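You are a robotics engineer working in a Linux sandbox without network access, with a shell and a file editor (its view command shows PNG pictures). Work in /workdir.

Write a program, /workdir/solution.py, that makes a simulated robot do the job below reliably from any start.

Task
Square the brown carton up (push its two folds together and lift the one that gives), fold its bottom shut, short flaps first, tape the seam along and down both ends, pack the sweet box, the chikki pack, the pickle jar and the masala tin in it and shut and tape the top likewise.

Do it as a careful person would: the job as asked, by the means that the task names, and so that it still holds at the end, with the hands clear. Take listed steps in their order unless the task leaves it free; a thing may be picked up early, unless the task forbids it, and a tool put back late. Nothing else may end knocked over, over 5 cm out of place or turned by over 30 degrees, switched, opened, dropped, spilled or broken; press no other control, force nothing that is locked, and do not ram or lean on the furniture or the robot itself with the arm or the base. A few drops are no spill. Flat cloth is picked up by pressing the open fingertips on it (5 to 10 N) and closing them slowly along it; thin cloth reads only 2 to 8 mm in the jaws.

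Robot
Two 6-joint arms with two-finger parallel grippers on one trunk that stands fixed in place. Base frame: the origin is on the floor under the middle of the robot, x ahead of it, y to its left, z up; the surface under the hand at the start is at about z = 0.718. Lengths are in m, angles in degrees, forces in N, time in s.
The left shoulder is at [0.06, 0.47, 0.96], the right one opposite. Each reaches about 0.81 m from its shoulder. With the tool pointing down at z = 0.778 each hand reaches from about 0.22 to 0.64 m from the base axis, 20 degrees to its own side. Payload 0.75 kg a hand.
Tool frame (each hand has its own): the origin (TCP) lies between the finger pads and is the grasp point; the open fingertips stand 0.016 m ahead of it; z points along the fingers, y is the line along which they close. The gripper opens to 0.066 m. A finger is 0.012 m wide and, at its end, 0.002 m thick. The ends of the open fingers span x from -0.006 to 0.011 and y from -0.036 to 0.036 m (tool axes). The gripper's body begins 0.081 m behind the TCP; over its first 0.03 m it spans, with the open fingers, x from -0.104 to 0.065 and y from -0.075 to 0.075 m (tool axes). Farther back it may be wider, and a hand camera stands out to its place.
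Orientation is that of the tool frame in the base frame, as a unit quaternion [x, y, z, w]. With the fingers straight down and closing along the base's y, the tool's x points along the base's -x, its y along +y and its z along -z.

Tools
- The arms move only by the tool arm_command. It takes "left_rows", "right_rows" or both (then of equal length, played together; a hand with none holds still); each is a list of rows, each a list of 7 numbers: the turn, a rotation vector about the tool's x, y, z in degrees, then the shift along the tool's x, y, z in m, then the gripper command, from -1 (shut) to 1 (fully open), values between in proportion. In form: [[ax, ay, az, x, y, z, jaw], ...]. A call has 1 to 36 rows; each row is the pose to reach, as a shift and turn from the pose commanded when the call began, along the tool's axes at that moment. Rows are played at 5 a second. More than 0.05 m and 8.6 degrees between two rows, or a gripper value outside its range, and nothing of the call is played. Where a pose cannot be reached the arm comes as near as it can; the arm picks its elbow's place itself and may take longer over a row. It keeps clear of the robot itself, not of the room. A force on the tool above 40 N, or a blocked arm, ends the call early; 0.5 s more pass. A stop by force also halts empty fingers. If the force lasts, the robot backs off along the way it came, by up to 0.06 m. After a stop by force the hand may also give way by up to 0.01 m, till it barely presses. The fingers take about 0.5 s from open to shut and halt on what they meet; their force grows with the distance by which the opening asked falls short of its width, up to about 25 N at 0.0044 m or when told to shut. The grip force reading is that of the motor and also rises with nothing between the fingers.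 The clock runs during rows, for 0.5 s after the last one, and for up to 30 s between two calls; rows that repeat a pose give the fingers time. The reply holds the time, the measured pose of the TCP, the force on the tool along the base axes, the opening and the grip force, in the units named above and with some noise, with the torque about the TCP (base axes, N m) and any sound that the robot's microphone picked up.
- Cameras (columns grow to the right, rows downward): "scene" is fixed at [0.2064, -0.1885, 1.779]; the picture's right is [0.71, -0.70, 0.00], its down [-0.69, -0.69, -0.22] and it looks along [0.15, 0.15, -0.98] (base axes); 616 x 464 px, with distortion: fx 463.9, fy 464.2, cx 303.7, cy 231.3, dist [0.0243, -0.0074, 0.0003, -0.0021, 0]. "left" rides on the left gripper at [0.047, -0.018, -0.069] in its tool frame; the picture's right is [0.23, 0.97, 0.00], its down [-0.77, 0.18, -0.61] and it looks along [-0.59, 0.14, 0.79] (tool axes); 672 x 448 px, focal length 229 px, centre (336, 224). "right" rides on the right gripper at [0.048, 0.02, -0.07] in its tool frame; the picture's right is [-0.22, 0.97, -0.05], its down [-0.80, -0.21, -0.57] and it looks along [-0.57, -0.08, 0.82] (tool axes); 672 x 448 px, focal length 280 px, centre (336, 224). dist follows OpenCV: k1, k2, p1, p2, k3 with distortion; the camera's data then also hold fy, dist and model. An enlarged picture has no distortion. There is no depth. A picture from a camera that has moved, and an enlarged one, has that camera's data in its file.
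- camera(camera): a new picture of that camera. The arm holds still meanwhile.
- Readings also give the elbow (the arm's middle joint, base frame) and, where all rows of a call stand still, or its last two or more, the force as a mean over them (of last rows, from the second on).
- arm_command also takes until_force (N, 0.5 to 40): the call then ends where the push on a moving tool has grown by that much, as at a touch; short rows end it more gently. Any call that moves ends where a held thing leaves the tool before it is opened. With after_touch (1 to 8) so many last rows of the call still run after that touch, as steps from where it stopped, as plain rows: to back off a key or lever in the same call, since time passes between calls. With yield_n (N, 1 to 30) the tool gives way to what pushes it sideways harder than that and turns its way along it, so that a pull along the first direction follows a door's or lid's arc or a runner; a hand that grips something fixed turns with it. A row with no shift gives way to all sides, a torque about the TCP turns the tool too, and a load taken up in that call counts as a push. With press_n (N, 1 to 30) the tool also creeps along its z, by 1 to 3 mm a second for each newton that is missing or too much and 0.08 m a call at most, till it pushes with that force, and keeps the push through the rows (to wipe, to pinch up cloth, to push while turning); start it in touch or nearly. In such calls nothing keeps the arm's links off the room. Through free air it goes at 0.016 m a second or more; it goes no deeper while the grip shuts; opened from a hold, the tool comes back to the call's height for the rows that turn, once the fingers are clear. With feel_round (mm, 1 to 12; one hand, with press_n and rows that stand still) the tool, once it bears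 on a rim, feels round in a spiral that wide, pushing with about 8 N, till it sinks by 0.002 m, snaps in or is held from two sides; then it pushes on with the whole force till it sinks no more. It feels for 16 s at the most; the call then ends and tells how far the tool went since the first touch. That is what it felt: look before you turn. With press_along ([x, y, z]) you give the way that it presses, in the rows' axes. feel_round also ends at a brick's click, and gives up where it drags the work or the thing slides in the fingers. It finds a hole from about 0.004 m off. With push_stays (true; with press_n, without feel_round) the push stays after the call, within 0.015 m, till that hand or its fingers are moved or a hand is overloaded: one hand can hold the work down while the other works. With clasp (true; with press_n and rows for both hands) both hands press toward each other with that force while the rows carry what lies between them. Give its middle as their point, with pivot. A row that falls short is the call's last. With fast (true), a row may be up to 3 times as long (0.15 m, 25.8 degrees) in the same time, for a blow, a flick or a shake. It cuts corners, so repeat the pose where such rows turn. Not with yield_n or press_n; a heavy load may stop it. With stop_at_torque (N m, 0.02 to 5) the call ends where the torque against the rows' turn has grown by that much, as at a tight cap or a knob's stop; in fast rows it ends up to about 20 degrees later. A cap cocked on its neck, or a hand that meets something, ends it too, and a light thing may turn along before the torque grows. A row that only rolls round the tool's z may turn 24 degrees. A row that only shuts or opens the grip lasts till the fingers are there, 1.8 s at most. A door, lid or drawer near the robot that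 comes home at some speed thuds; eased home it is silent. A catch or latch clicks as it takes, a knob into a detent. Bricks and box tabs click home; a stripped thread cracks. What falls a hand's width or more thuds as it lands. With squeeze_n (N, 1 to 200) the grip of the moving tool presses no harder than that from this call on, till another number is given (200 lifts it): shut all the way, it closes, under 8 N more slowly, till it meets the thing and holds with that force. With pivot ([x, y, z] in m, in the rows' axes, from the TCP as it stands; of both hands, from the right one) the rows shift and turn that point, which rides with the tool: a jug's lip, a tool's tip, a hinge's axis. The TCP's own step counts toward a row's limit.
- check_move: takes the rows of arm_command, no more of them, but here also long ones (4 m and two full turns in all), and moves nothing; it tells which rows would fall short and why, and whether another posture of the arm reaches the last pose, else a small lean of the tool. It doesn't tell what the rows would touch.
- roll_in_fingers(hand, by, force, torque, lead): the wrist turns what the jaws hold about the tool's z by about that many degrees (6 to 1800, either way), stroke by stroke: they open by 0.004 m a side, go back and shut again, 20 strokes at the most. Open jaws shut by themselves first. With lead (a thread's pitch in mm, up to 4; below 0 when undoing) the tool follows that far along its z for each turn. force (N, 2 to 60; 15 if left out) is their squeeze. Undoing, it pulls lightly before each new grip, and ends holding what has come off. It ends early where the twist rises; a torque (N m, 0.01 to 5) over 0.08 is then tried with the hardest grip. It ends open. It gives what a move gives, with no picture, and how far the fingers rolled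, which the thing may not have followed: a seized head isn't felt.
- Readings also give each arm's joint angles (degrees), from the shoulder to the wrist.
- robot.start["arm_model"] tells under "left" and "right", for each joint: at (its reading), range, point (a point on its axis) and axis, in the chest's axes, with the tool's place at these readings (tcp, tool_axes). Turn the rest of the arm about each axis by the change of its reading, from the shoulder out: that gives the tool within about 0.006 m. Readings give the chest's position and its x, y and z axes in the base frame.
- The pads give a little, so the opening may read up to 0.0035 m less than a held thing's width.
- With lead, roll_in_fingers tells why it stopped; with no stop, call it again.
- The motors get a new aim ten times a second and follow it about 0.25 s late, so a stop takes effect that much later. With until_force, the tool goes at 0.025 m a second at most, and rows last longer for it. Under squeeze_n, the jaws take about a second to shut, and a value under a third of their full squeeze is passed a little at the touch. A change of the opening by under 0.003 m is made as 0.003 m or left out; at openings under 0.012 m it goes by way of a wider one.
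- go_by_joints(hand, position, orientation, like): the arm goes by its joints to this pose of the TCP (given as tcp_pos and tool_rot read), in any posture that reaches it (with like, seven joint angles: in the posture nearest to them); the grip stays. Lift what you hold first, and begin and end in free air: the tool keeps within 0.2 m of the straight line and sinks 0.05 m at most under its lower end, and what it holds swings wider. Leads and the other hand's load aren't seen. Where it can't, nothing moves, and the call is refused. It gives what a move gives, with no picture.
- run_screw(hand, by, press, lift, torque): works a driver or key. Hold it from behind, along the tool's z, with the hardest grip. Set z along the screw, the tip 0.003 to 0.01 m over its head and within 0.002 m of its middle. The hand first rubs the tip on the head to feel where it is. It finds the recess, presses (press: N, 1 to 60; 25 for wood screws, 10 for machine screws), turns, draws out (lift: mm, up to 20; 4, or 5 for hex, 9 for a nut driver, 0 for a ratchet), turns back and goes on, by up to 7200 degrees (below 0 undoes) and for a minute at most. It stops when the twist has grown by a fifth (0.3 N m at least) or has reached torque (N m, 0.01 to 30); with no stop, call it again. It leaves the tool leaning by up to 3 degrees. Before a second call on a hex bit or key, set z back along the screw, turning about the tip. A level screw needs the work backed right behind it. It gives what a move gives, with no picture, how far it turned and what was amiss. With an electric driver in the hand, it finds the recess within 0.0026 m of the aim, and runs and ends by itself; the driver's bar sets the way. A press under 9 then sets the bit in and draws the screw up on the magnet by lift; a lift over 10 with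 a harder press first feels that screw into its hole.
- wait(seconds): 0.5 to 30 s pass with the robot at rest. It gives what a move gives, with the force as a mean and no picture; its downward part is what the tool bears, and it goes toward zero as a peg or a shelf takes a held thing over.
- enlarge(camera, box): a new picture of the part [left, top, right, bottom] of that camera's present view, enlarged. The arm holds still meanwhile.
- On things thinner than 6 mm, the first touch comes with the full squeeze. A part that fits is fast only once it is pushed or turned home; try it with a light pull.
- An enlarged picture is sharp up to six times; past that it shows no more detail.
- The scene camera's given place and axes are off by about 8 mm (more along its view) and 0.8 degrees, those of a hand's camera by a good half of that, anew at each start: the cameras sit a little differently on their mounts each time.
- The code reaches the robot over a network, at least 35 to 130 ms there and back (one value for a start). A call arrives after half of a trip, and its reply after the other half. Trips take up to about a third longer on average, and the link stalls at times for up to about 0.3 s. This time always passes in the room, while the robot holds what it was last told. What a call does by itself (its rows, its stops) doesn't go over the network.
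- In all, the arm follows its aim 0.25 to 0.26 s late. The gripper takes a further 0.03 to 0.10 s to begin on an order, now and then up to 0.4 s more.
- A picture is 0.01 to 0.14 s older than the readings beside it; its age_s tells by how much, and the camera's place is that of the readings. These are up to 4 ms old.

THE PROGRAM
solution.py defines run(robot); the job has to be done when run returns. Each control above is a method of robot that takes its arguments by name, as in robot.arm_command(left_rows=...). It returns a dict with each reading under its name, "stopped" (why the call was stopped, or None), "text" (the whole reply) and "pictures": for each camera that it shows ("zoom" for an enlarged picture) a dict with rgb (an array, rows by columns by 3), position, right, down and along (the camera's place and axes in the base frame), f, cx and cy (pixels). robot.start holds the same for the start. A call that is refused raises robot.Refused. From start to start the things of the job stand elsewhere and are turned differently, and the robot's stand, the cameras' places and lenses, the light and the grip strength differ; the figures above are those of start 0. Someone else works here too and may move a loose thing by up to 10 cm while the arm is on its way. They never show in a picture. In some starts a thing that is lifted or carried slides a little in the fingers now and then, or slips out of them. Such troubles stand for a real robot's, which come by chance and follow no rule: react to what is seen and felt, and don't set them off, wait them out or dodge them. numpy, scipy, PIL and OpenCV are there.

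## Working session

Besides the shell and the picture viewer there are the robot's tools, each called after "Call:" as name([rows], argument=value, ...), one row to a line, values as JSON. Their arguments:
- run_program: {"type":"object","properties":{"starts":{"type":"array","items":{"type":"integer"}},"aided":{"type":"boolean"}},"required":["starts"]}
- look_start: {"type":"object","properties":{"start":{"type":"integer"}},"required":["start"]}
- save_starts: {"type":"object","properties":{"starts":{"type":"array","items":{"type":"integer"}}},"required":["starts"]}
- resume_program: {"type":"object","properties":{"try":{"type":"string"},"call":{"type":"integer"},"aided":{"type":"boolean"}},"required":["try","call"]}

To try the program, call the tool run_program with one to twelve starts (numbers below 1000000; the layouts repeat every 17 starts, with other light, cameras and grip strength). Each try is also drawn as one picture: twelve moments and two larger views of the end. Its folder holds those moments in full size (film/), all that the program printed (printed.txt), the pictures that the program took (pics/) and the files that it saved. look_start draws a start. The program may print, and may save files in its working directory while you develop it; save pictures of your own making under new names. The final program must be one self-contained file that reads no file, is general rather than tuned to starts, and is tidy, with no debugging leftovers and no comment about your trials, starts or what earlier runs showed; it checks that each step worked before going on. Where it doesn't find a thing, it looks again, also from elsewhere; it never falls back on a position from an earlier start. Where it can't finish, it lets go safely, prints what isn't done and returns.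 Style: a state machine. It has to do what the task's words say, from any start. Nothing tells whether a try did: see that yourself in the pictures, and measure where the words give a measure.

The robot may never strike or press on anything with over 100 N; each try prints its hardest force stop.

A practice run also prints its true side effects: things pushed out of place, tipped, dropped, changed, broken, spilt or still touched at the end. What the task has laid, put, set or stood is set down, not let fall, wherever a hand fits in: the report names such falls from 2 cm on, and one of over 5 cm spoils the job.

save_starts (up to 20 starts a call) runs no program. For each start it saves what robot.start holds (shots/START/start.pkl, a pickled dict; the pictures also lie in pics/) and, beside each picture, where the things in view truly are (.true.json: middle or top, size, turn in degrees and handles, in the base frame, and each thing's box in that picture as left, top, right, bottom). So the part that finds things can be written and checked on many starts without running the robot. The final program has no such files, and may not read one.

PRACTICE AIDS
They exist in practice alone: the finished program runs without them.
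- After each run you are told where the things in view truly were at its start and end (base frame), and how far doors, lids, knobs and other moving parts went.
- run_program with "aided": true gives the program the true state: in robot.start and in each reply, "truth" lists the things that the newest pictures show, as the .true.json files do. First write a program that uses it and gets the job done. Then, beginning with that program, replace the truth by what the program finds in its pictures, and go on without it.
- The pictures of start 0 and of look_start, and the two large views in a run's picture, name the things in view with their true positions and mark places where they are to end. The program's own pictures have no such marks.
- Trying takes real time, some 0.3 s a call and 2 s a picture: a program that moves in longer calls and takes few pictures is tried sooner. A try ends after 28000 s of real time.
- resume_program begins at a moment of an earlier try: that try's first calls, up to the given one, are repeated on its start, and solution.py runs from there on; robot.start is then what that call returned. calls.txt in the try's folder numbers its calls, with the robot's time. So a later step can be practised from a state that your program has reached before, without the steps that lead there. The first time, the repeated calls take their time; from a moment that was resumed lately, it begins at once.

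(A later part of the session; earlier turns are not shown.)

```bash
cd /workdir && cat src/eyes.py
```

```text
# ---------------------------------------------------------------- looking

REST = vec(-10, -10, 85, 0, 100, 0)
CELL = 0.004
FLOOR_PLAN = np.stack(np.meshgrid(np.arange(0.1, 1.0, CELL), np.arange(-0.9, 0.8, CELL), indexing='ij'), -1)
FLAT = carton_parts(2.1)
ARM_SPREAD = vec(0.004, 0.004, 0.004, 0.3, 0.3, 0.3, 0.6, 0.6, 0.6, 2.5, 2.5, 2.5, 0.001, 0.001, 0.001, 0.4, 0.4, 0.4)
SCENE_SPREAD = vec(0.008, 0.008, 0.02, 0.8, 0.8, 0.8)
GOODS = {'sweet box': vec(0.12, 0.052, 0.036), 'chikki pack': vec(0.089, 0.0495, 0.028),
         'pickle jar': vec(0.0545, 0.0545, 0.0575), 'masala tin': vec(0.052, 0.052, 0.046)}
GUN_RED = [drum(0.0373, (0.0528, 0.053)), rounded((-0.189, -0.06), (-0.037, -0.016), (0.013, 0.045), 0.004)]
GUN_ROLL = drum(0.054, (0.005, 0.053))
COLOURS = {'chikki pack': blue_map, 'sweet box': pink_map, 'pickle jar': yellow_map}


def plan_of(view, image, z, outside=0.0, cells=FLOOR_PLAN):
    """A picture laid out on the floor plan, for things at the height z."""
    return sample(image, view.project(np.dstack([cells, np.full(cells.shape[:2], z)])), outside)


def vote(views, colour, *heights):
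    """For each cell of the floor plan, from -1 to 1, whether a column of this colour stands on it."""
    total = 0.0
    for view in views:
        signed = (2 * colour(view) - 1) * (1 - view.hidden)
        total = total + np.min([plan_of(view, signed, z) for z in heights], 0)
    return np.clip(total, -1, 1).astype(np.float32)


def best_place(layers, yaws):
    """The x, y, yaw and score at which footprints best cover their votes; a footprint is a set of corners."""
    best = (0.0, 0.0, 0.0, -1.0)
    n = math.ceil(max(np.linalg.norm(shape[:, :2], axis=1).max() for _, shape in layers) / CELL)
    for yaw in yaws:
        score, area = 0.0, 0.0
        for votes, shape in layers:
            stamp = np.zeros((2 * n + 1, 2 * n + 1), np.float32)
            cells = (shape @ rot(EZ, yaw).T)[:, 1::-1] / CELL + n
            cv2.fillPoly(stamp, [cv2.convexHull(cells.round().astype(np.int32))], 1)
            score, area = score + cv2.filter2D(votes, -1, stamp, borderType=cv2.BORDER_CONSTANT), area + stamp.sum()
        score = cv2.GaussianBlur(score / area, (0, 0), 1)
        if score.max() > best[3]:
            best = (*FLOOR_PLAN.reshape(-1, 2)[score.argmax()], float(yaw), float(score.max()))
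    return best


def cells_of(points):
    return ((np.asarray(points)[..., :2] - FLOOR_PLAN[0, 0]) / CELL).round().astype(np.int32)


def plan_at(plan, points):
    i, j = np.moveaxis(np.clip(cells_of(points), 0, np.array(plan.shape) - 1), -1, 0)
    return plan[i, j]


def distance_plan(shapes):
    """For each cell of the floor plan, the distance to the nearest of these convex shapes."""
    free = np.ones(FLOOR_PLAN.shape[:2], np.uint8)
    for shape in shapes:
        cv2.fillPoly(free, [cv2.convexHull(cells_of(shape)[:, ::-1].copy())], 0)
    return ndimage.distance_transform_edt(free) * CELL


def coloured_part(name, size):
    """The part of one of the goods that has its telling colour, about the middle of the whole."""
    if name == 'pickle jar':
        return drum(0.482, (0.27, 0.47)) * size
    return rounded(*(size[:, None] * (-0.5, 0.5)), 0.002)


def finger_parts(width):
    """Each finger's wedge and root, in the tool's axes."""
    tip = block((-0.00107, 0.0093), (0, 0.0005), (0.016,))
    middle = block((-0.0165, 0.0204), (0.004, 0.0211), (-0.034,))
    root = block((-0.028, 0.028), (0.007, 0.0265), (-0.057, -0.07))
    return [(np.vstack([end, middle]) + (0, width / 2, 0)) * (1, s, 1) for end in (tip, root) for s in (1, -1)]


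class Eyes:
    """The three cameras, and what is known of how they and the arms truly stand."""

    def __init__(self, body):
        self.body = body
        self.series = []
        self.inside = FLOOR_PLAN[..., 0] - 0.17
        pictures = body.robot.start['pictures']
        self.whole = View(pictures['scene'])
        self.whites = {name: np.zeros(2) for name in pictures}
        for h in HANDS:
            body[h].bracket = body[h].mount = inv(body[h].reading) @ View(pictures[h]).given
        self.adopt(np.r_[np.zeros(42), TABLE])

    def shot(self, camera):
        return self.prepare(camera, self.body.robot.camera(camera=camera)['pictures'][camera])

    def zoom(self, at, half):
        """An enlarged scene picture that reaches `half` metres round a point."""
        size = vec(*self.whole.hidden.shape[::-1])
        span = size * min(half * self.whole.focal[1] / apply(inv(self.whole.pose), at)[2] / size[1], 0.5)
        middle = np.clip(self.whole.project(at), span, size - span)
        box = np.r_[middle - span, middle + span].round().astype(int).tolist()
        return self.prepare('scene', self.body.robot.enlarge(camera='scene', box=box)['pictures']['zoom'])

    def prepare(self, camera, picture):
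        view = View(picture)
        view.camera, view.white = camera, self.whites[camera]
        view.arms = {h: (arm.q, view.given @ inv(arm.bracket) if h == camera else arm.reading, arm.width)
                     for h, arm in self.body.arms.items()}
        self.mask(view)
        return view

    def pose_of(self, view):
        if view.camera == 'scene':
            return self.fix @ view.given
        arm = self.body[view.camera]
        return arm.truly(*view.arms[view.camera][:2]) @ arm.mount

    def mask(self, view):
        """Place the camera and mark what the robot and its stand hide from it."""
        view.pose = self.pose_of(view)
        view.hidden[:] = 0
        view.hide(apply(PLATFORM[0], block((-1, 1), (-1, 1), (-1, 1)) * (PLATFORM[1] + 0.005)))
        for h, (q, reading, width) in view.arms.items():
            arm = self.body[h]
            if h == view.camera:
                for part in finger_parts(width):
                    view.hide(apply(arm.truly(q, reading), part))
            else:
                upper = np.linspace(shoulder(h) - 0.08 * EZ, forward(h, q)[1], 8)
                view.hide_balls(np.vstack([arm.balls(q, width), np.c_[upper, np.full(8, 0.055)]]))

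    def viewpoints(self, hand, target, near, far, count=60):
        """Free postures from which the hand's camera sees the target."""
        arm, rng, found = self.body[hand], np.random.default_rng(1), []
        for _ in range(2500):
            away = rot(EZ, rng.uniform(-180, 180)) @ rot(EY, rng.uniform(0, 55)) @ EZ
            R = axes(-away, rot(EZ, rng.uniform(-180, 180)) @ EX) @ rot(EY, 20)
            eye = target + away * rng.uniform(near, far)
            if box_gap(np.c_[np.linspace(target, eye, 12), np.zeros(12)], PLATFORM) < 0.06:
                continue
            found += [q for q in arm.solutions(placed(R, arm.mount[:3, 3], eye))
                      if slack(q) > 10 and 30 < q[2] < 135 and abs(q[4]) > 15 and abs(q[3]) < 100 and self.body.room(hand, q) > 0.04]
            if len(found) >= count:
                break
        return found

    def balance(self, views, flat=None):
        """Take the colour of the table round the flat carton as the camera's white."""
        bare = (np.abs(FLOOR_PLAN - (0.45, -0.1)) < (0.2, 0.5)).all(2)
        if flat is not None:
            own = (FLOOR_PLAN - flat[:2]) @ rot(EZ, flat[2])[:2, :2] - (WIDE / 2, 0)
            bare &= (np.abs(own) > (0.23, 0.17)).any(2)
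        tints = [plan_of(v, v.tint, self.body.table)[bare & (plan_of(v, v.hidden, self.body.table, 1) == 0)] for v in views]
        self.whites[views[0].camera][:] = np.median(np.vstack(tints), 0)

    def fit_mount(self, hand, views):
        """Find the camera's seat on the hand from the fingers, which stay put while the room behind them changes."""
        arm, view = self.body[hand], copy.copy(views[0])
        view.rgb = np.mean([v.rgb for v in views], 0)
        light = cv2.GaussianBlur(view.rgb.max(2), (0, 0), 0.8)
        dark = -1.2 * np.log(light + 10)
        wedges = finger_parts(view.arms[hand][2])[:2]
        view.pose, view.hidden = arm.bracket, np.zeros_like(view.hidden)
        for wedge in wedges:
            view.hide(np.vstack([wedge[:4], 0.28 * wedge[:4] + 0.72 * wedge[4:]]), 40)
        view.hidden = 1 - view.hidden
        p, share = fit_outline(lambda p: [(wedges, arm.bracket @ twist(p))], np.zeros(6), (0.004, 0.004, 0.009, 0.3, 0.3, 0.3),
                               [(view, dark)], (36, 24, 12, 6, 4))
        arm.mount = arm.bracket @ twist(p)
        return share

    def find_flat(self, views):
        """The flat carton's x, y and yaw, roughly."""
        z = self.body.table + 0.008
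        x, y, yaw, score = best_place([(vote(views, card_map, z), block((-0.187, 0.187), (-0.131, 0.131), (0,)))], range(-180, 0, 3))
        if score < 0.3:
            raise Trouble('the flat carton is not in sight')
        return vec(x - cosd(yaw) * WIDE / 2, y - sind(yaw) * WIDE / 2, yaw)

    def calibrate(self, views, flat):
        """Fit the arms, the scene camera and the table's height to the flat carton's outline, in these and all earlier views."""
        series = self.series + [(views, flat)]
        sights = [(v, card_map(v)) for group, _ in series for v in group]

        def model(p):
            self.adopt(p[:43])
            return [(FLAT, inv(lying(*at, p[42])) @ self.pose_of(v)) for (group, _), at in zip(series, p[43:].reshape(-1, 3)) for v in group]

        places = np.concatenate([at for _, at in series])
        start = np.r_[np.zeros(42), TABLE, places]
        spread = np.r_[ARM_SPREAD, ARM_SPREAD, SCENE_SPREAD, 0.015, (0.03, 0.03, 4) * len(series)]
        known = self.known
        p = np.r_[known, places]
        for reaches in ((12,) if self.series else (70, 45, 28), (16, 9, 5, 4)):
            p, share = fit_outline(model, start, spread, sights, reaches, p)
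            self.adopt(p[:43])
            for view, _ in sights:
                self.mask(view)
        if share < 0.75:
            self.adopt(known)
            raise Trouble('the cameras do not agree on the flat carton')
        self.series = [(group, at) for (group, _), at in zip(series, p[43:].reshape(-1, 3))]
        return p[-3:]

    def adopt(self, known):
        self.known = known
        for h, own in zip(HANDS, (known[:18], known[18:36])):
            self.body[h].calibrate(own)
        self.fix = self.whole.given @ twist(known[36:42]) @ inv(self.whole.given)
        self.body.table = known[42]

    def find_table(self, view):
        """How far each cell of the floor plan lies inside the table's front and left edges and inside the picture."""
        z = self.body.table
        light = plan_of(view, view.rgb.mean(2), z)
        slopes = np.stack(np.gradient(cv2.GaussianBlur(light / np.percentile(light, 90), (0, 0), 1)), -1)
        slopes *= cv2.erode(1 - plan_of(view, view.hidden, z, 1), np.ones((7, 7)))[..., None]
        x, y = np.moveaxis(FLOOR_PLAN, 2, 0)

        def edge(facing, zone):
            out = vec(cosd(facing), sind(facing))
            lines = np.bincount((FLOOR_PLAN[zone] @ out * 1000 + 1000.5).astype(int), np.clip(-slopes[zone] @ out, -0.1, 0.1), 2500)
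            lines = ndimage.gaussian_filter1d(lines, 4)
            return lines.max(), out, np.argmax(lines > 0.7 * lines.max()) / 1000 - 1

        edges = max(([edge(180 + yaw, (x < 0.4) & (np.abs(y) < 0.5)), edge(90 + yaw, (y > 0.25) & (np.abs(x - 0.55) < 0.25))]
                     for yaw in np.arange(-24.75, 25, 0.5)), key=lambda pair: 0.3 * pair[0][0] + pair[1][0])
        limits = [at - FLOOR_PLAN @ out for strength, out, at in edges if strength > 0.3]
        self.inside = np.min([x - 0.17, ndimage.distance_transform_edt(light > 0) * CELL, *limits], 0)

    def find_leaflet(self, view):
        """The box round the leaflet's leaning board: roughly by its print, then by its lower and side edges."""
        z = self.body.table
        strips = [(vote([view], print_map, z + 0.265 * t), block((-0.21, 0.21), (0.193 * t - 0.024, 0.193 * t + 0.024), (0,)))
                  for t in (0.1, 0.37, 0.63, 0.9)]
        x, y, yaw, score = best_place(strips, range(-130, -49, 3))
        if score < 0.2:
            raise Trouble('the leaflet is not in sight')
        light = np.where(view.hidden, np.nan, np.log(cv2.GaussianBlur(view.rgb.mean(2), (0, 0), 0.8) + 4)).astype(np.float32)
        sides = np.array([np.linspace(a, b, 30) for a, b in (((-0.2, 0, 0), (0.2, 0, 0)), ((-0.21, 0, 0), (-0.21, 0.3, 0)), ((0.21, 0, 0), (0.21, 0.3, 0)))])
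        inward = vec(EY, EX, -EX)[:, None] * 0.003
        shifts = block(*[np.arange(-0.05, 0.05, 0.003)] * 2, (0,))
        best = (-1.0, None)
        for turn in range(-15, 16):
            board = upright(x, y, z, yaw + turn) @ pose(R=rot(EX, 54))
            within, beyond = (sample(light, view.project(apply(board, p.reshape(-1, 3)) + shifts[:, None]), np.nan) for p in (sides + inward, sides - inward))
            score = np.clip(np.nan_to_num(within - beyond), -0.1, 0.1).mean(1)
            if score.max() > best[0]:
                best = (score.max(), shifted(board, shifts[score.argmax()]))
        return best[1] @ pose((0, 0.164, -0.05)), vec(0.215, 0.17, 0.05)

    def find_gun(self, views):
        """The frame of the tape gun as it lies on the table, or None."""
        z = self.body.table
        layers = [(vote(views, lambda v: np.maximum(red_map(v), tape_map(v)), z + 0.053), GUN_ROLL),
                  (vote(views, red_map, z + 0.053), GUN_RED[0]), (vote(views, red_map, z + 0.02, z + 0.04), GUN_RED[1])]
        *start, score = best_place(layers, range(-180, 180, 5))
        p, share = fit_outline(lambda p: [(GUN_RED, inv(upright(p[0], p[1], z, p[2])) @ v.pose) for v in views],
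                               start, (0.01, 0.01, 5), [(v, red_map(v)) for v in views], (14, 8, 4))
        return upright(p[0], p[1], z, p[2]) if score > 0.35 and share > 0.5 else None

    def find_good(self, name, view, expected=None, floor=0.0):
        """The box round one of the goods as it stands at this height over the table, or None."""
        z, size = self.body.table + floor, GOODS[name]
        if name not in COLOURS:
            return self.find_tin(view, expected, z + size[2])
        colour, shape = COLOURS[name], coloured_part(name, size) + size[2] / 2 * EZ
        yaws, tall = ((0,), 0.001) if size[0] == size[1] else (range(0, 180, 6), 0.025)
        votes = np.where(self.inside >= 0, vote([view], colour, z + shape[:, 2].min(), z + shape[:, 2].max()), np.float32(-1))
        *start, score = best_place([(votes, shape)], yaws)
        p, share = fit_outline(lambda p: [([shape * p[3] * (1, 1, p[4])], inv(upright(p[0], p[1], z, p[2])) @ view.pose)],
                               (*start, 1, 1), (0.01, 0.01, 6, 0.05, tall), [(view, colour(view))], (16, 9, 5, 4))
        size = size * p[3] * (1, 1, p[4])
        return (upright(p[0], p[1], z + size[2] / 2, p[2]), size / 2) if score > 0.1 and share > 0.5 else None

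    def find_tin(self, view, expected, z):
        """The tin's lid has the table's colour: seek a sharp ring round a plain, colourless disc."""
        cells, step = cv2.resize(FLOOR_PLAN[15:190, 100:390], None, fx=2.5, fy=2.5), CELL / 2.5
        gx, gy = np.gradient(np.log(plan_of(view, cv2.GaussianBlur(view.rgb.mean(2), (0, 0), 0.6), z, 0, cells) + 4))
        grain = (gx + 1j * gy) ** 2 / (gx * gx + gy * gy + 0.012 ** 2)
        bare = copy.copy(view)
        bare.hidden = view.hidden | (np.hypot(*tints(view)) > 0.25)
        for name in ('leaflet', 'chikki pack'):
            for box in self.body.things.get(name, ()):
                bare.hide(corners(box))
        plain = cv2.blur((1.0 - plan_of(bare, bare.hidden, z, 1, cells)) * (np.hypot(gx, gy) < 0.06), (19, 19))
        plain *= cv2.resize(self.inside[15:190, 100:390], None, fx=2.5, fy=2.5) >= 0
        if expected is not None:
            plain *= 1 + 0.6 * (np.linalg.norm(cells - expected[:2], axis=2) < 0.015)
        round_about = np.add.outer(np.arange(-21, 22), 1j * np.arange(-21, 22)) * step
        best = (0.0,)
        for radius in np.arange(0.0225, 0.029, 0.001):
            ring = np.exp(-((np.abs(round_about) - radius) / 0.0013) ** 2)
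            ring = ring / ring.sum() * np.exp(2j * np.angle(round_about))
            score = (cv2.filter2D(grain.real, -1, ring.real) + cv2.filter2D(grain.imag, -1, ring.imag)) * plain
            best = max(best, (score.max(), radius + 0.0005, *cells.reshape(-1, 2)[score.argmax()]))
        tall = GOODS['masala tin'][2]
        return (pose((*best[2:], z - tall / 2)), vec(best[1], best[1], tall / 2)) if best[0] > 0.58 else None

    def find_held(self, hand, parts, colour, hold):
        """The tool's pose in the frame of the thing that it holds, given about what it is; or None."""
        view = self.shot(hand)
        mount = self.body[hand].mount
        p, share = fit_outline(lambda p: [(parts, hold @ twist(p) @ mount)], np.zeros(6), (0.006, 0.001, 0.006, 1.5, 10, 1.5),
                               [(view, colour(view))], (50, 30, 16, 8, 4))
        return hold @ twist(p) if share > 0.4 else None

    def find_carton(self, views, carton, free):
        """Correct the first `free` numbers of the carton's state, by the area that it covers and then by its outline."""
        table, start = self.body.table, carton.state
        sights = [(v, card_map(v)) for v in views]
        small = [cv2.resize((2 * member - 1) * (1 - v.hidden), None, fx=0.25, fy=0.25, interpolation=cv2.INTER_AREA) for v, member in sights]
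        reach = vec(0.1, 0.1, 30, 40, 100, 100, 100, 100, 25, 10, 25, 10)[:free]

        def parts(p):
            return carton.parts(table, np.r_[p, start[free:]])

        def masks(p):
            shape = parts(p)
            for view, signed in zip(views, small):
                mask = np.zeros(signed.shape, np.uint8)
                for px in np.clip((view.project(shape) - 1.5) * 4, -3e4, 3e4).astype(np.int32):
                    cv2.fillConvexPoly(mask, cv2.convexHull(px), 1, cv2.LINE_8, 4)
                yield mask

        def cover(p):
            return sum((mask * signed).sum() / area for mask, signed, area in zip(masks(p), small, areas)) - 0.04 * np.abs((p - start[:free]) / reach).sum()

        p = start[:free]
        areas = [max(mask.sum(), 1000) for mask in masks(p)]
        for scale, count in ((1, 2), (0.5, 3), (1, free), (0.3, free), (0.15, free)):
            for step in np.diag(reach * scale)[:count]:
                p = max((p + step * k for k in np.linspace(-1, 1, 9)), key=cover)
        p, share = fit_outline(lambda p: [(shape, v.pose) for shape in [parts(p)] for v in views], p, reach * 0.1, sights, (16, 9, 5, 4))
        if share < 0.55:
            raise Trouble('the carton is not as it should be')
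        carton.state = np.r_[p, start[free:]]
```

```bash
cd /workdir && cat src/drv.py; cat exp/j.py; cat mk.py; cat b.sh l.sh; cat ed.py; cat simq.sh
```

```text
import pickle, traceback, time, io, sys, zlib, base64
np.set_printoptions(precision=3, suppress=True, linewidth=250)
_LOG, _CALLS, _MARKS, _SEEN, _VIEWS = [], [], {}, [], {}
_T = [0.0]
TRUE_NAMES = {'tape gun': 'tape gun', 'sweet box': 'sweet', 'chikki pack': 'chikki', 'pickle jar': 'pickle', 'masala tin': 'masala'}
PARTS = ['brown carton', 'brown carton right wall', 'brown carton back wall', 'brown carton left wall'] + [f'brown carton {s} {e} flap' for e in ('top', 'bottom') for s in ('front', 'right', 'back', 'left')]


def log(*a, level=' '):
    _LOG.append(f'{level}[{len(_CALLS)+CALL0}] ' + ' '.join(str(x) for x in a))


def brief(*a):
    log(*a, level='*')


def mm(x):
    return '(' + ' '.join(f'{v*1000:.0f}' for v in x) + ')'


class Spy:
    def __init__(self, robot):
        self._r, self.start, self.Refused = robot, robot.start, robot.Refused
        self.truth = {t['name']: t for t in robot.start.get('truth', [])}
        self.fresh, self.count, self.gauge = set(), 0, np.eye(4)

    def __getattr__(self, name):
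        f = getattr(self._r, name)

        def g(**kw):
            try:
                r = f(**kw)
            except self.Refused as e:
                _CALLS.append((name, kw, {'refused': str(e)}))
                brief('REFUSED', name, e)
                raise
            _CALLS.append((name, kw, {k: v for k, v in r.items() if k not in ('pictures', 'text')}))
            _T[0] = r.get('time_s', _T[0])
            self.count += bool(r.get('pictures'))
            for line in r['text'].split('\n'):
                if 'out of reach' in line or line.startswith('stopped'):
                    brief('TEXT', line)
            if r.get('heard'):
                log('HEARD', r['heard'], level=' ' if set(str(r['heard']).replace(',', '').split()) == {'rip'} else '*')
            if r.get('truth'):
                self.fresh = {t['name'] for t in r['truth']} | (self.fresh if name in ('camera', 'enlarge') else set())
                self.truth.update({t['name']: t for t in r['truth']})
            return r
        return g

    def angles(self):
        return ' '.join(''.join(w[0] for w in n.split()[2:]).upper() + f"={t['now']:.0f}" + ('' if n in self.fresh else '?')
                        for n, t in sorted(self.truth.items()) if abs(t.get('now', 0)) > 2.5 and 'back wall' not in n and 'right wall' not in n)

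    def true(self, name):
        return next((t for n, t in self.truth.items() if TRUE_NAMES[name] in n and 'foot_top_z' in t), None)

    def frame(self, name):
        t = self.true(name)
        if t is None:
            return None
        F = self.gauge @ upright(*t['centre'], t['yaw'])
        return F @ pose((0.0365, 0.0087, -0.029)) if name == GUN else F

    def carton(self):
        if not all(n in self.truth for n in PARTS[:4]):
            return ''
        t = self.truth[PARTS[0]]
        return f"C{'' if set(PARTS[:4]) <= self.fresh else '?'}{mm(apply(self.gauge, np.mean([self.truth[n]['centre'] for n in PARTS[:4]], 0)))} y{t['yaw']:.0f} t{t['tilt']:.0f} " + self.angles()


def rebuild_view(d, jpg):
    v = View.__new__(View); v.__dict__.update(d)
    v.rgb = cv2.imdecode(jpg, 1).astype(np.float32)
    logs = np.log(cv2.GaussianBlur(v.rgb, (0, 0), 0.8) + 4.0)
    v.tint = logs[..., :2] - logs[..., 1:]
    return v


def freeze(obj, spy, light=False):
    class P(pickle.Pickler):
        def persistent_id(self, o):
            if o is spy:
                return 'robot'
            if light and isinstance(o, View):
                return o.index
            if (isinstance(o, type) or callable(o)) and globals().get(getattr(o, '__name__', '')) is o:
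                return o.__name__

        def reducer_override(self, o):
            if isinstance(o, View):
                return rebuild_view, ({k: v for k, v in o.__dict__.items() if k not in ('rgb', 'tint')},
                                      cv2.imencode('.jpg', o.rgb.astype(np.uint8), [cv2.IMWRITE_JPEG_QUALITY, 85])[1])
            return NotImplemented
    f = io.BytesIO(); P(f, 4).dump(obj)
    return base64.b64encode(zlib.compress(f.getvalue(), 1))


def thaw(data, spy):
    class U(pickle.Unpickler):
        def persistent_load(self, k):
            return spy if k == 'robot' else globals()[k]
    return U(io.BytesIO(zlib.decompress(base64.b64decode(data)))).load()


def wrap_method(cls, name):
    def deco(g):
        f = getattr(cls, name)
        setattr(cls, name, lambda self, *a, **k: g(f, self, *a, **k))
    return deco


def where():
    f, out = sys._getframe(1), []
    while f:
        if isinstance(f.f_locals.get('self'), (Job, Bench)) and f.f_code.co_name not in ('step', '<lambda>', '_'):
            out.append(f.f_code.co_name)
        f = f.f_back
    return out[0] if out else '?'


def instrument(spy, J):
    @wrap_method(Eyes, 'prepare')
    def _(f, self, camera, picture):
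        v = f(self, camera, picture); v.index = spy.count
        _VIEWS[v.index] = dict(camera=camera, pose=v.pose, white=v.white, hidden=zlib.compress(v.hidden.tobytes(), 1), arms=v.arms, call=len(_CALLS) + CALL0)
        log('pic', v.index, camera, where())
        return v

    def record(name, self, a, r):
        _SEEN.append((name, len(_CALLS) + CALL0, J.now, freeze((a, r, self.body.table, spy.gauge, spy.truth, spy.fresh, {h: (self.body[h].tool, self.body[h].mount) for h in HANDS}), spy, True)))

    shares = []
    fit = globals()['fit_outline']
    globals()['fit_outline'] = lambda *a, **k: (r := fit(*a, **k), shares.append(r[1]))[0]

    @wrap_method(Eyes, 'find_carton')
    def _(f, self, views, carton, free):
        before, t0 = copy.deepcopy(carton), time.time()
        try:
            return f(self, views, carton, free)
        finally:
            record('find_carton', self, (views, before, free), carton)
            err = ''
            if spy.fresh & set(PARTS):
                est = carton.parts(self.body.table).mean(1); tr = apply(spy.gauge, [spy.truth[n]['centre'] for n in PARTS if n in spy.fresh])
                d = est[np.linalg.norm(est[:, None] - tr, axis=2).argmin(0)] - tr
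                err = f'err{mm(np.median(d, 0))} max{np.linalg.norm(d, axis=1).max()*1000:.0f}'
            log(f'  see{free} p{views[0].index}', mm(carton.state[:2]), carton.state[2:max(free, 3)].round().astype(int), f's{shares[-1]:.2f}', err, '|', spy.angles(), level='*' if free > 3 else ' ')

    @wrap_method(Eyes, 'calibrate')
    def _(f, self, views, flat):
        try:
            r = f(self, views, flat)
        finally:
            brief('  cal share', round(shares[-1], 2))
        if PARTS[0] in spy.truth:
            p = optimize.least_squares(lambda p: np.concatenate([apply(lying(*p), FLAT[i].mean(0)) - spy.truth[n]['centre'] for i, n in enumerate(PARTS) if n in spy.fresh]), [0.45, 0, -90, 0.71]).x
            spy.gauge = upright(r[0], r[1], self.body.table, r[2]) @ inv(upright(p[0], p[1], p[3], p[2]))
            brief('  gauge', mm(np.r_[r[:2] - p[:2], self.body.table - p[3]]), round(r[2] - p[2], 1))
        return r

    @wrap_method(Eyes, 'find_held')
    def _(f, self, hand, parts, colour, hold):
        r = f(self, hand, parts, colour, hold)
        record('find_held', self, (spy.count, hand, parts, colour, hold), r)
        name, err = J.bench.load, ''
        if spy.true(name):
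            own = (-0.0365, -0.0087, 0.029) if name == GUN else (0, 0, 0)
            err = ' '.join(mm(apply(self.body[hand].tool @ inv(H), own) - apply(spy.gauge, spy.true(name)['centre'])) for H in (hold, r) if H is not None)
        D = None if r is None else inv(hold) @ r
        brief(f'  held p{spy.count}', name, f's{shares[-1]:.2f}', '' if r is None else f'{mm(D[:3, 3])} {rotvec(D[:3, :3]).round(1)}', 'err', err)
        return r

    @wrap_method(Bench, 'spot')
    def _(f, self, name, *views):
        before = self.frames.get(name)
        r = f(self, name, *views)
        record('spot', self, (name, views, before), self.frames.get(name) if r else None)
        T = spy.frame(name)
        if r and T is not None:
            e = self.frames[name][:3, 3] - T[:3, 3]; a = (heading(self.frames[name][:3, 0]) - heading(T[:3, 0]) + 90) % 180 - 90
            log(f'  spot p{views[0].index}', name, mm(e), round(a), level='*' if np.linalg.norm(e[:2]) > 0.005 else ' ')
        else:
            log(f'  spot p{views[0].index}', name, r and mm(self.frames[name][:3, 3]), level='*' if not r and where() == 'reach_for' else ' ')
        return r

    @wrap_method(Bench, 'reach_for')
    def _(f, self, name, hand, hold, *a):
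        brief('  reach', name, hand, mm(self.frames[name][:2, 3]), 'tilt', round(90 - math.degrees(math.asin(min(1, -hold[2, 2])))))
        return f(self, name, hand, hold, *a)

    @wrap_method(Body, 'play')
    def _(f, self, paths, **options):
        try:
            return f(self, paths, **options)
        finally:
            load = J.bench.load and spy.true(J.bench.load)
            log(where(), *(f"{h[0].upper()}{mm(apply(self[h].tool, TIP) - self.table * EZ)}e{mm((self[h].tool - self[h].aim)[:3, 3])}w{self[h].width*1000:.0f}"
                           f"F{mm(np.array(self.reply[h + '_wrist_force']) / 1000)}" for h in paths), spy.carton(),
                f"load{mm(apply(spy.gauge, load['centre']) - self.table * EZ)} y{load['yaw']:.0f} t{load['tilt']:.0f}" if load else '')


def run(robot):
    spy = Spy(robot)
    try:
        if STATE is None:
            J = Job(spy); name = 'survey'; J.count = 0
        else:
            J, name, truth, spy.gauge = thaw(STATE, spy)
            spy.truth = {**truth, **spy.truth}
        instrument(spy, J)
        globals()['print'] = lambda *a: brief('!!', *a, [f'{f.name}:{f.lineno}' for f in traceback.extract_tb(sys.exc_info()[2]) if f.name not in ('_', '<lambda>', 'step')])
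        state, troubles = setup(J, spy) or getattr(J, name), J.visits['trouble']
        while state:
            J.now = state.__name__
            if J.now == 'square':
                J.eyes.series = []
            if len(_CALLS):
                _MARKS[f'{J.count}'] = (len(_CALLS) + CALL0, freeze((J, J.now, spy.truth, spy.gauge), spy))
            brief(f'#{J.count}', J.now, f't={_T[0]:.0f}')
            if stop(J, J.now, J.visits['trouble'] - troubles):
                break
            J.count += 1
            state = J.step(state)
        brief('undone', len([s for s in STEPS if s not in J.done]))
    except Exception:
        brief(traceback.format_exc())
    finally:
        globals().pop('print', None)
        open('log.txt', 'w').write('\n'.join(_LOG) + '\n')
        for n, o in dict(calls=_CALLS, marks=_MARKS, seen=(_SEEN, _VIEWS)).items():
            pickle.dump(o, open(n + '.pkl', 'wb'))
#parts kin vis arms eyes job drv
def setup(J, spy): return None
def stop(J, name, troubles): return troubles >= 3 or (name not in ('clear_table', 'pack') and J.visits[name] >= 4)
#!/usr/bin/env python3
"""mk.py exp.py [run mark] : build solution.py from parts"""
import sys,pickle,glob,re
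exp=open(sys.argv[1]).read()
m=re.match(r'#parts (.*)',exp)
parts=m.group(1).split() if m else ['kin','arms0','dev']
src=''.join(open(f'src/{p}.py').read() for p in parts)
call0,state=0,None
if len(sys.argv)>2:
    d=glob.glob(f'runs/{int(sys.argv[2]):03d}_*')[0]
    call0,state=pickle.load(open(d+'/marks.pkl','rb'))[sys.argv[3]]
    print('resume',d,'call',call0)
src+=f'\nCALL0={call0}\nSTATE={state!r}\n'+exp
open('solution.py','w').write(src)
compile(src,'solution.py','exec')
#!/bin/bash
# b.sh run [start] : brief logs
for d in /workdir/runs/$(printf %03d $1)_*start${2:-*}; do echo "== $(basename $d)"; grep -v '^ \[' $d/log.txt | sed 's/^\*//' | cut -c1-${W:-210} | tail -n ${N:-400}; done
#!/bin/bash
# l.sh run start from to : full log lines
awk -v a=$3 -v b=$4 '{n=$0; sub(/^.\[/,"",n); n=n+0; if(n>=a&&n<=b)print}' /workdir/runs/$(printf %03d $1)_*start$2/log.txt | grep -av '\] pic \|TEXT stopped' | cut -c2-${W:-200}
def sub(f,*pairs):
    f=f if '/' in f or '.' in f else f'/workdir/src/{f}.py'
    s=open(f).read()
    for a,b in zip(pairs[::2],pairs[1::2]):
        assert s.count(a)==1,(f,a,s.count(a))
        s=s.replace(a,b)
    open(f,'w').write(s)
def between(f,a,b,new):
    f=f if '/' in f or '.' in f else f'/workdir/src/{f}.py'
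    s=open(f).read(); assert s.count(a)==1,(a,s.count(a))
    i=s.index(a); j=len(s) if b is None else s.index(b,i+len(a))
    open(f,'w').write(s[:i]+new+s[j:])
export OMP_NUM_THREADS=1 OPENBLAS_NUM_THREADS=1
for s in "$@"; do python3 sim.py "range(17)" $s; done | grep -v "^([0-9]*, [0-9]*) [0-9]*s drags . pack [0-9]*\( [scpmt][LR][0-9]*\)*$" | grep -v "^('\|^slack"
```

```bash
cd /workdir && cat src/kin.py src/vis.py
```

```text
import collections
import copy
import itertools
import math

import cv2
import numpy as np
from scipy import ndimage, optimize
from scipy.spatial.transform import Rotation

HANDS = ('left', 'right')
SIDE = {'left': 1.0, 'right': -1.0}
EX, EY, EZ = np.eye(3)


# ---------------------------------------------------------------- geometry

def vec(*a):
    return np.array(a, float)


def unit(v):
    v = np.asarray(v, float)
    return v / np.linalg.norm(v)


def sind(a):
    return math.sin(math.radians(a))


def cosd(a):
    return math.cos(math.radians(a))


def wrap(a):
    return (a + 180.0) % 360.0 - 180.0


def heading(v):
    return math.degrees(math.atan2(v[1], v[0]))


def rot(axis, deg):
    return cv2.Rodrigues(unit(axis) * math.radians(deg))[0]


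def rotvec(R):
    return Rotation.from_matrix(R).as_rotvec(degrees=True)


def pose(p=(0, 0, 0), R=None):
    T = np.eye(4)
    T[:3, 3] = p
    if R is not None:
        T[:3, :3] = R
    return T


def upright(x, y, z, yaw):
    return pose((x, y, z), rot(EZ, yaw))


def inv(T):
    return pose(-T[:3, :3].T @ T[:3, 3], T[:3, :3].T)


def apply(T, pts):
    return np.asarray(pts, float) @ T[:3, :3].T + T[:3, 3]


def shifted(T, d):
    return pose(T[:3, 3] + d, T[:3, :3])


def raised(T, height):
    return shifted(T, height * EZ)


def axes(z, y):
    """Tool axes with the fingers along z, closing as nearly along y as can be."""
    z = unit(z)
    y = unit(y - z * np.dot(y, z))
    return np.column_stack([np.cross(y, z), y, z])


def lean(way, dip, flipped=False):
    """Tool axes with the fingers along a level way, dipping by an angle; flipped, the hand's camera is on top."""
    return axes(way * cosd(dip) - EZ * sind(dip), np.cross(EZ, way) * (-1 if flipped else 1))


def placed(R, own, at):
    """The pose with axes R that brings its own point `own` to `at`."""
    return pose(np.asarray(at, float) - R @ np.asarray(own, float), R)


def gap(A, B):
    """Distance and angle between two poses."""
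    return np.linalg.norm(A[:3, 3] - B[:3, 3]), np.linalg.norm(rotvec(A[:3, :3].T @ B[:3, :3]))


def blend(A, B, t):
    r = np.radians(rotvec(A[:3, :3].T @ B[:3, :3])) * t
    return pose(A[:3, 3] * (1 - t) + B[:3, 3] * t, A[:3, :3] @ cv2.Rodrigues(r)[0])


# ---------------------------------------------------------------- kinematics

UPPER_ARM, FOREARM, HAND_LEN, ELBOW_SKEW = 0.30594, 0.3, 0.2, 11.31
JOINT_LO = vec(-175, -104, 2, -175, -105, -175)
JOINT_HI = vec(175, 70, 178, 175, 126, 175)


def shoulder(hand):
    return vec(0.06, 0.47 * SIDE[hand], 0.96)


def forward(hand, q):
    """Tool pose, elbow and wrist for six joint angles."""
    s = SIDE[hand]
    R = rot(EZ, -s * q[0])
    elbow = shoulder(hand) + R @ rot(EY, q[1] + ELBOW_SKEW) @ EZ * UPPER_ARM
    R = R @ rot(EY, q[1] + q[2])
    wrist = elbow + R @ EZ * FOREARM
    R = R @ rot(EZ, -s * q[3]) @ rot(EY, q[4]) @ rot(EZ, -s * q[5])
    return pose(wrist + R @ EZ * HAND_LEN, R), elbow, wrist


def postures(hand, T):
    """The two elbow-up joint solutions for a tool pose (none if it is out of reach)."""
    s = SIDE[hand]
    w = T[:3, 3] - T[:3, 2] * HAND_LEN - shoulder(hand)
    d = np.linalg.norm(w)
    if not 0.05 < d < UPPER_ARM + FOREARM - 1e-4:
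        return []
    lift = math.degrees(math.acos((UPPER_ARM ** 2 + d * d - FOREARM ** 2) / (2 * UPPER_ARM * d)))
    bend = 180 - math.degrees(math.acos((UPPER_ARM ** 2 + FOREARM ** 2 - d * d) / (2 * UPPER_ARM * FOREARM)))
    upper = math.degrees(math.atan2(math.hypot(w[0], w[1]), w[2])) - lift
    M = (rot(EZ, heading(w)) @ rot(EY, upper + bend)).T @ T[:3, :3]
    b = math.degrees(math.acos(max(-1.0, min(1.0, M[2, 2]))))
    a, c = heading(M[:2, 2]), heading((-M[2, 0], M[2, 1]))
    arm = [-s * heading(w), upper - ELBOW_SKEW, bend + ELBOW_SKEW]
    return [vec(*arm, wrap(-s * a), b, wrap(-s * c)), vec(*arm, wrap(180 - s * a), -b, wrap(180 - s * c))]


def slack(q):
    """Degrees to the nearest joint limit."""
    return min((q - JOINT_LO).min(), (JOINT_HI - q).min())


# ---------------------------------------------------------------- shapes

LONG, WIDE, BOARD, FLAP = 0.22, 0.15, 0.0037, 0.0755
LONG_RIM, SHORT_RIM = 0.0557, 0.0518
ON_FLAPS, ON_BOTTOM = 2 * LONG_RIM + FLAP, 2 * LONG_RIM + 0.0025


def block(xs, ys, zs):
    return np.array([(x, y, z) for x in xs for y in ys for z in zs], float)


def drum(radius, zs, centre=(0.0, 0.0), n=28):
    a = np.arange(n) * 2 * math.pi / n
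    ring = np.c_[np.cos(a), np.sin(a)] * radius + centre
    return np.vstack([np.c_[ring, np.full(n, z)] for z in zs])


def rounded(xs, ys, zs, radius):
    core = block(*[(lo + radius, hi - radius) for lo, hi in (xs, ys, zs)])
    return np.vstack([core + np.sign(core - core.mean(0)) * unit(d) * radius for d in block((0, 1), (0, 1), (0, 1))[1:]])


def corners(box):
    return apply(box[0], block((-1, 1), (-1, 1), (-1, 1)) * box[1])


def carton_parts(opening=90.0, top=(0, 0, 0, 0), bottom=(0, 0, 0, 0)):
    """The four walls, four top flaps and four bottom flaps, as corner sets.

    The frame is that of the squared carton: origin in its middle, x along the seam, z to the top.
    The order is +y, +x, -y, -x; the +y wall stays put as the opening angle changes."""
    rise = vec(cosd(opening), -sind(opening), 0) * WIDE
    a, b = vec(-LONG / 2, WIDE / 2, 0), vec(LONG / 2, WIDE / 2, 0)
    folds = [a, b, b + rise, a + rise, a]
    walls, tops, bottoms = [], [], []
    for i in range(4):
        along = unit(folds[i + 1] - folds[i])
        T = pose((folds[i] + folds[i + 1]) / 2, np.column_stack([along, (-along[1], along[0], 0), EZ]))
        half, rim = ((LONG / 2, LONG_RIM), (WIDE / 2, SHORT_RIM))[i % 2]
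        walls.append(apply(T, block((-half - 0.0005, half + 0.0005), (0, BOARD), (-rim, rim))))
        leaf = block((0.003 - half, half - 0.003), (-BOARD / 2, BOARD / 2), (0, FLAP))
        for out, angle, up in ((tops, top[i], 1), (bottoms, bottom[i], -1)):
            out.append(apply(T, (leaf @ rot(EX, angle).T + (0, BOARD / 2, rim)) * (1, 1, up)))
    return walls + tops + bottoms


def lying(x, y, yaw, table):
    """The carton's frame when its +y wall lies on the table with its middle at x, y."""
    return pose((x, y, table + BOARD + WIDE / 2), rot(EZ, yaw) @ rot(EX, -90))


def box_of(part):
    """The pose and half sizes of a block, from its corners."""
    edges = part[[4, 2, 1]] - part[0]
    size = np.linalg.norm(edges, axis=1)
    return pose(part.mean(0), edges.T / size), size / 2


class Carton:
    """Where the carton is and how it is folded; rim is the height of its rim, or 0 while it lies on its side."""

    def __init__(self, place, opening, rim=0.0, upper=(0, 0, 0, 0), lower=(0, 0, 0, 0)):
        self.state, self.rim = np.r_[place, opening, upper, lower].astype(float), rim

    place = property(lambda self: self.state[:3])
    opening = property(lambda self: self.state[3])
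    longs = property(lambda self: self.state[4:8:2])
    shorts = property(lambda self: self.state[5:8:2])

    def frame(self, table):
        """Standing: the middle of the rim, x along the seam. Lying: under the lower long wall, x to the fold that gives."""
        x, y, yaw = self.place
        return upright(x, y, table + self.rim, yaw)

    def parts(self, table, state=None):
        x, y, yaw, opening, *flaps = self.state if state is None else state
        parts = np.array(carton_parts(opening, flaps[:4], flaps[4:]))
        if not self.rim:
            return apply(lying(x, y, yaw, table), parts)
        return apply(upright(x, y, table + self.rim - LONG_RIM, yaw), parts - parts[:4].mean((0, 1)))

    def near(self, place, distance, angle):
        return np.linalg.norm(self.place[:2] - place[:2]) < distance and abs(wrap(self.place[2] - place[2])) < angle


# ---------------------------------------------------------------- pictures

class View:
    """A picture with its camera."""

    def __init__(self, picture):
        self.rgb = np.asarray(picture['rgb']).astype(np.float32)
        self.focal = vec(picture['f'], picture.get('fy', picture['f']))
        self.centre = vec(picture['cx'], picture['cy']) - 0.5
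        self.dist = picture.get('dist')
        u, _, vt = np.linalg.svd(np.column_stack([picture[k] for k in ('right', 'down', 'along')]))
        self.given = pose(picture['position'], u @ vt)
        self.pose = self.given
        self.white = np.zeros(2)
        self.hidden = np.zeros(self.rgb.shape[:2], np.uint8)
        logs = np.log(cv2.GaussianBlur(self.rgb, (0, 0), 0.8) + 4.0)
        self.tint = logs[..., :2] - logs[..., 1:]

    def project(self, pts, camera=None):
        c = apply(inv(self.pose if camera is None else camera), pts)
        xy = c[..., :2] / np.maximum(c[..., 2:], 0.004)
        if self.dist is not None:
            k1, k2, p1, p2, k3 = self.dist
            x, y = xy[..., 0], xy[..., 1]
            r = np.minimum(x * x + y * y, 2.0)
            g = 1 + r * (k1 + r * (k2 + r * k3))
            xy = np.stack([x * g + 2 * p1 * x * y + p2 * (r + 2 * x * x),
                           y * g + p1 * (r + 2 * y * y) + 2 * p2 * x * y], -1)
        return xy * self.focal + self.centre

    def rays(self, px):
        xy = (np.asarray(px, float).reshape(-1, 2) - self.centre) / self.focal
        if self.dist is not None:
            xy = cv2.undistortPoints(xy[:, None], np.eye(3), np.asarray(self.dist, float))[:, 0]
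        return np.c_[xy, np.ones(len(xy))] @ self.pose[:3, :3].T

    def hide(self, part, margin=4):
        """Mark what a convex part covers."""
        pts = (part[:, None, None] + (part[:, None] - part[:, None, None]) * np.linspace(0, 0.5, 12)[:, None]).reshape(-1, 3)
        pts = pts[apply(inv(self.pose), pts)[:, 2] > 0.005]
        if len(pts) > 2:
            hull = cv2.convexHull(np.clip(self.project(pts), -2e4, 2e4).astype(np.int32))
            cv2.fillPoly(self.hidden, [hull], 1)
            cv2.polylines(self.hidden, [hull], True, 1, 2 * margin)

    def hide_balls(self, balls):
        for ball, px, own in zip(balls, self.project(balls[:, :3]), apply(inv(self.pose), balls[:, :3])):
            if own[2] > ball[3] and np.abs(px).max() < 3000:
                cv2.circle(self.hidden, px.astype(int), int(self.focal[0] * ball[3] * np.linalg.norm(own) / own[2] ** 2) + 2, 1, -1)

    def on_level(self, px, z):
        d, o = self.rays(px), self.pose[:3, 3]
        return o + d * ((z - o[2]) / d[:, 2:])


def sample(image, px, outside=0.0):
    px = np.clip(px, -3e4, 3e4).astype(np.float32)
    return cv2.remap(image, px[..., 0], px[..., 1], cv2.INTER_LINEAR, borderMode=cv2.BORDER_CONSTANT, borderValue=outside)


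def outline(view, parts, camera, spacing=5.0):
    """Points on the outline of convex parts: the two corners they lie between, how far along, pixel and normal."""
    h, w = view.hidden.shape
    back = inv(camera)
    hulls, found, first = [], [], 0
    for k, part in enumerate(parts):
        depth = apply(back, part)[:, 2]
        px = view.project(part, camera)
        ring = cv2.convexHull(px.astype(np.float32), returnPoints=False)[:, 0]
        side = px[np.roll(ring, -1)] - px[ring]
        length = np.linalg.norm(side, axis=1) + 1e-9
        normal = np.c_[side[:, 1], -side[:, 0]] / length[:, None]
        hulls.append((normal, (normal * px[ring]).sum(1)))
        for i, j, n, size in zip(ring, np.roll(ring, -1), normal, length):
            count = min(int(size / spacing + 0.6), 150)
            if count and min(depth[i], depth[j]) > 0.004:
                s = (np.arange(count) + 0.5) / count
                t = s * depth[i] / (s * depth[i] + (1 - s) * depth[j])
                found.append(np.c_[np.full((count, 3), (k, first + i, first + j)), t, np.tile(n, (count, 1))])
        first += len(part)
    if not found:
        return np.zeros((0, 2), int), np.zeros((0, 1)), np.zeros((0, 2)), np.zeros((0, 2))
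    found = np.vstack(found)
    ends, t, normal = found[:, 1:3].astype(int), found[:, 3:4], found[:, 4:]
    c = np.vstack(parts)
    px = view.project(c[ends[:, 0]] * (1 - t) + c[ends[:, 1]] * t, camera)
    keep = (px > 3).all(1) & (px < (w - 4, h - 4)).all(1)
    for k, (n, c) in enumerate(hulls):
        for out in (0.3, 4.0):
            keep &= (found[:, 0] == k) | (((px + out * normal) @ n.T - c).max(1) > 0)
    return ends[keep], t[keep], px[keep], normal[keep]


def find_edges(view, member, px, normal, reach):
    """Along each normal, the place where the thing's colour ends, and whether there is one."""
    band = 4
    steps = np.arange(-reach - band - 1, reach + band + 2)
    line = px[:, None] + steps[None, :, None] * normal[:, None]
    total = np.cumsum(sample(member, line), 1)
    at = np.arange(band + 1, len(steps) - band - 1)
    drop = (total[:, at - 1] - total[:, at - 1 - band] - total[:, at + band] + total[:, at]) / band
    blocked = ndimage.maximum_filter1d(sample(view.hidden, line, 1), 2 * band + 1, axis=1)[:, at] > 0
    drop[blocked] = 0
    best = np.argmax(drop * (1 - 0.3 * (steps[at] / reach) ** 2), 1)
    rows = np.arange(len(px))
    fine = steps[at][best][:, None] + np.arange(-3.5, 3.6, 0.5)
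    colour = sample(view.rgb, px[:, None] + fine[..., None] * normal[:, None])
    change = np.linalg.norm(colour[:, 2:] - colour[:, :-2], axis=2)
    change = np.maximum(change - 0.6 * change.max(1, keepdims=True), 0) + 1e-6
    offset = (fine[:, 1:-1] * change).sum(1) / change.sum(1)
    return px + offset[:, None] * normal, drop[rows, best] > 0.35, ~blocked[:, reach]


def fit_outline(model, start, spread, sights, reaches=(24, 12, 6, 4), guess=None):
    """Fit a shape's parameters to its outline in some pictures; returns them and the share of the outline that fits.

    sights pairs views with colour maps, and model(p) gives the convex parts and the camera's pose for each."""
    start, spread = np.asarray(start, float), np.asarray(spread, float)
    x = np.zeros(len(start)) if guess is None else (guess - start) / spread
    for reach in reaches:
        edges, seen = [], 0
        for (view, member), (parts, camera) in zip(sights, model(start + x * spread)):
            ends, t, px, normal = outline(view, parts, camera)
            if len(px):
                px, good, open_to_view = find_edges(view, member, px, normal, reach)
                seen += (good | open_to_view).sum()
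                ends, t, px, normal = ends[good], t[good], px[good], normal[good]
            edges.append((view, ends, t, px, normal))
        if sum(len(e[1]) for e in edges) < 8:
            return start, 0.0

        def misses(x):
            found = []
            for (view, ends, t, px, normal), (parts, camera) in zip(edges, model(start + x * spread)):
                c = np.vstack(parts)
                found.append(((view.project(c[ends[:, 0]] * (1 - t) + c[ends[:, 1]] * t, camera) - px) * normal).sum(1))
            return np.concatenate(found)

        x, miss = solve(misses, x, max(0.8, reach / 5))
    return start + x * spread, float((np.abs(miss) < 2.0).sum() / seen)


def solve(misses, x, scale, rounds=3):
    """Robust least squares of misses(x) / scale, with a unit prior on x."""
    for _ in range(rounds):
        r = misses(x)
        J = np.column_stack([(misses(x + 1e-3 * e) - r) / 1e-3 for e in np.eye(len(x))])
        step = np.zeros(len(x))
        for soft in (4, 2, 1, 1):
            weight = 0.25 / (scale ** 2 + ((r + J @ step) / soft) ** 2)
            step = np.linalg.solve(J.T @ (J * weight[:, None]) + np.eye(len(x)), -J.T @ (weight * r) - x)
        x = x + step
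    return x, misses(x)


def ramp(x, lo, hi):
    return np.clip((x - lo) / (hi - lo), 0, 1).astype(np.float32)


def tints(view):
    """How much redder than green, and greener than blue, each pixel is than the table."""
    return np.moveaxis(view.tint - view.white.astype(np.float32), 2, 0)


def filled(view, member):
    """A colour map with the print inside each patch filled in."""
    inside = np.zeros_like(member)
    span = int(0.02 * view.focal[0] / max(view.pose[2, 3] - 0.75, 0.1)) * 2 + 1
    patches = cv2.morphologyEx(cv2.medianBlur((member > 0.5) & (1 - view.hidden), 3), cv2.MORPH_CLOSE, np.ones((span, span)))
    for contour in cv2.findContours(patches, cv2.RETR_EXTERNAL, cv2.CHAIN_APPROX_SIMPLE)[0]:
        cv2.fillPoly(inside, [cv2.convexHull(contour)], 1)
    return np.maximum(member, cv2.erode(inside, np.ones((3, 3))))


def card_map(view):
    a, b = tints(view)
    return ramp(a + b, 0.2, 0.45) * ramp(b, 0.05, 0.15) * ramp(a, 0.04, 0.12) * ramp(-a, -0.7, -0.55)


def tape_map(view):
    a, b = tints(view)
    return ramp(a, 0.27, 0.34) * ramp(b, 0.3, 0.45) * ramp(-a, -0.7, -0.55)


def red_map(view):
    a, b = tints(view)
    return ramp(a - b, 0.2, 0.45) * ramp(a, 0.3, 0.55) * ramp(b + 0.2 * a, -0.04, 0.02)


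def pink_map(view):
    a, b = tints(view)
    return filled(view, ramp(a, 0.25, 0.5) * ramp(-b - 0.2 * a, -0.03, 0.03))


def blue_map(view):
    a, b = tints(view)
    return filled(view, ramp(-a - b, 0.3, 0.6) * ramp(-b, 0.1, 0.2))


def yellow_map(view):
    a, b = tints(view)
    return ramp(b - 2.5 * a, 0.05, 0.3) * ramp(b, 0.45, 0.7) * ramp(a, -0.1, 0.0)


def print_map(view):
    """Where the picture is busy with print."""
    light = np.log(view.rgb.mean(2) + 4)
    strokes = cv2.morphologyEx(light, cv2.MORPH_GRADIENT, np.ones((3, 3))) > 0.25
    return cv2.morphologyEx(strokes.astype(np.float32), cv2.MORPH_CLOSE, cv2.getStructuringElement(cv2.MORPH_ELLIPSE, (25, 25)))
```

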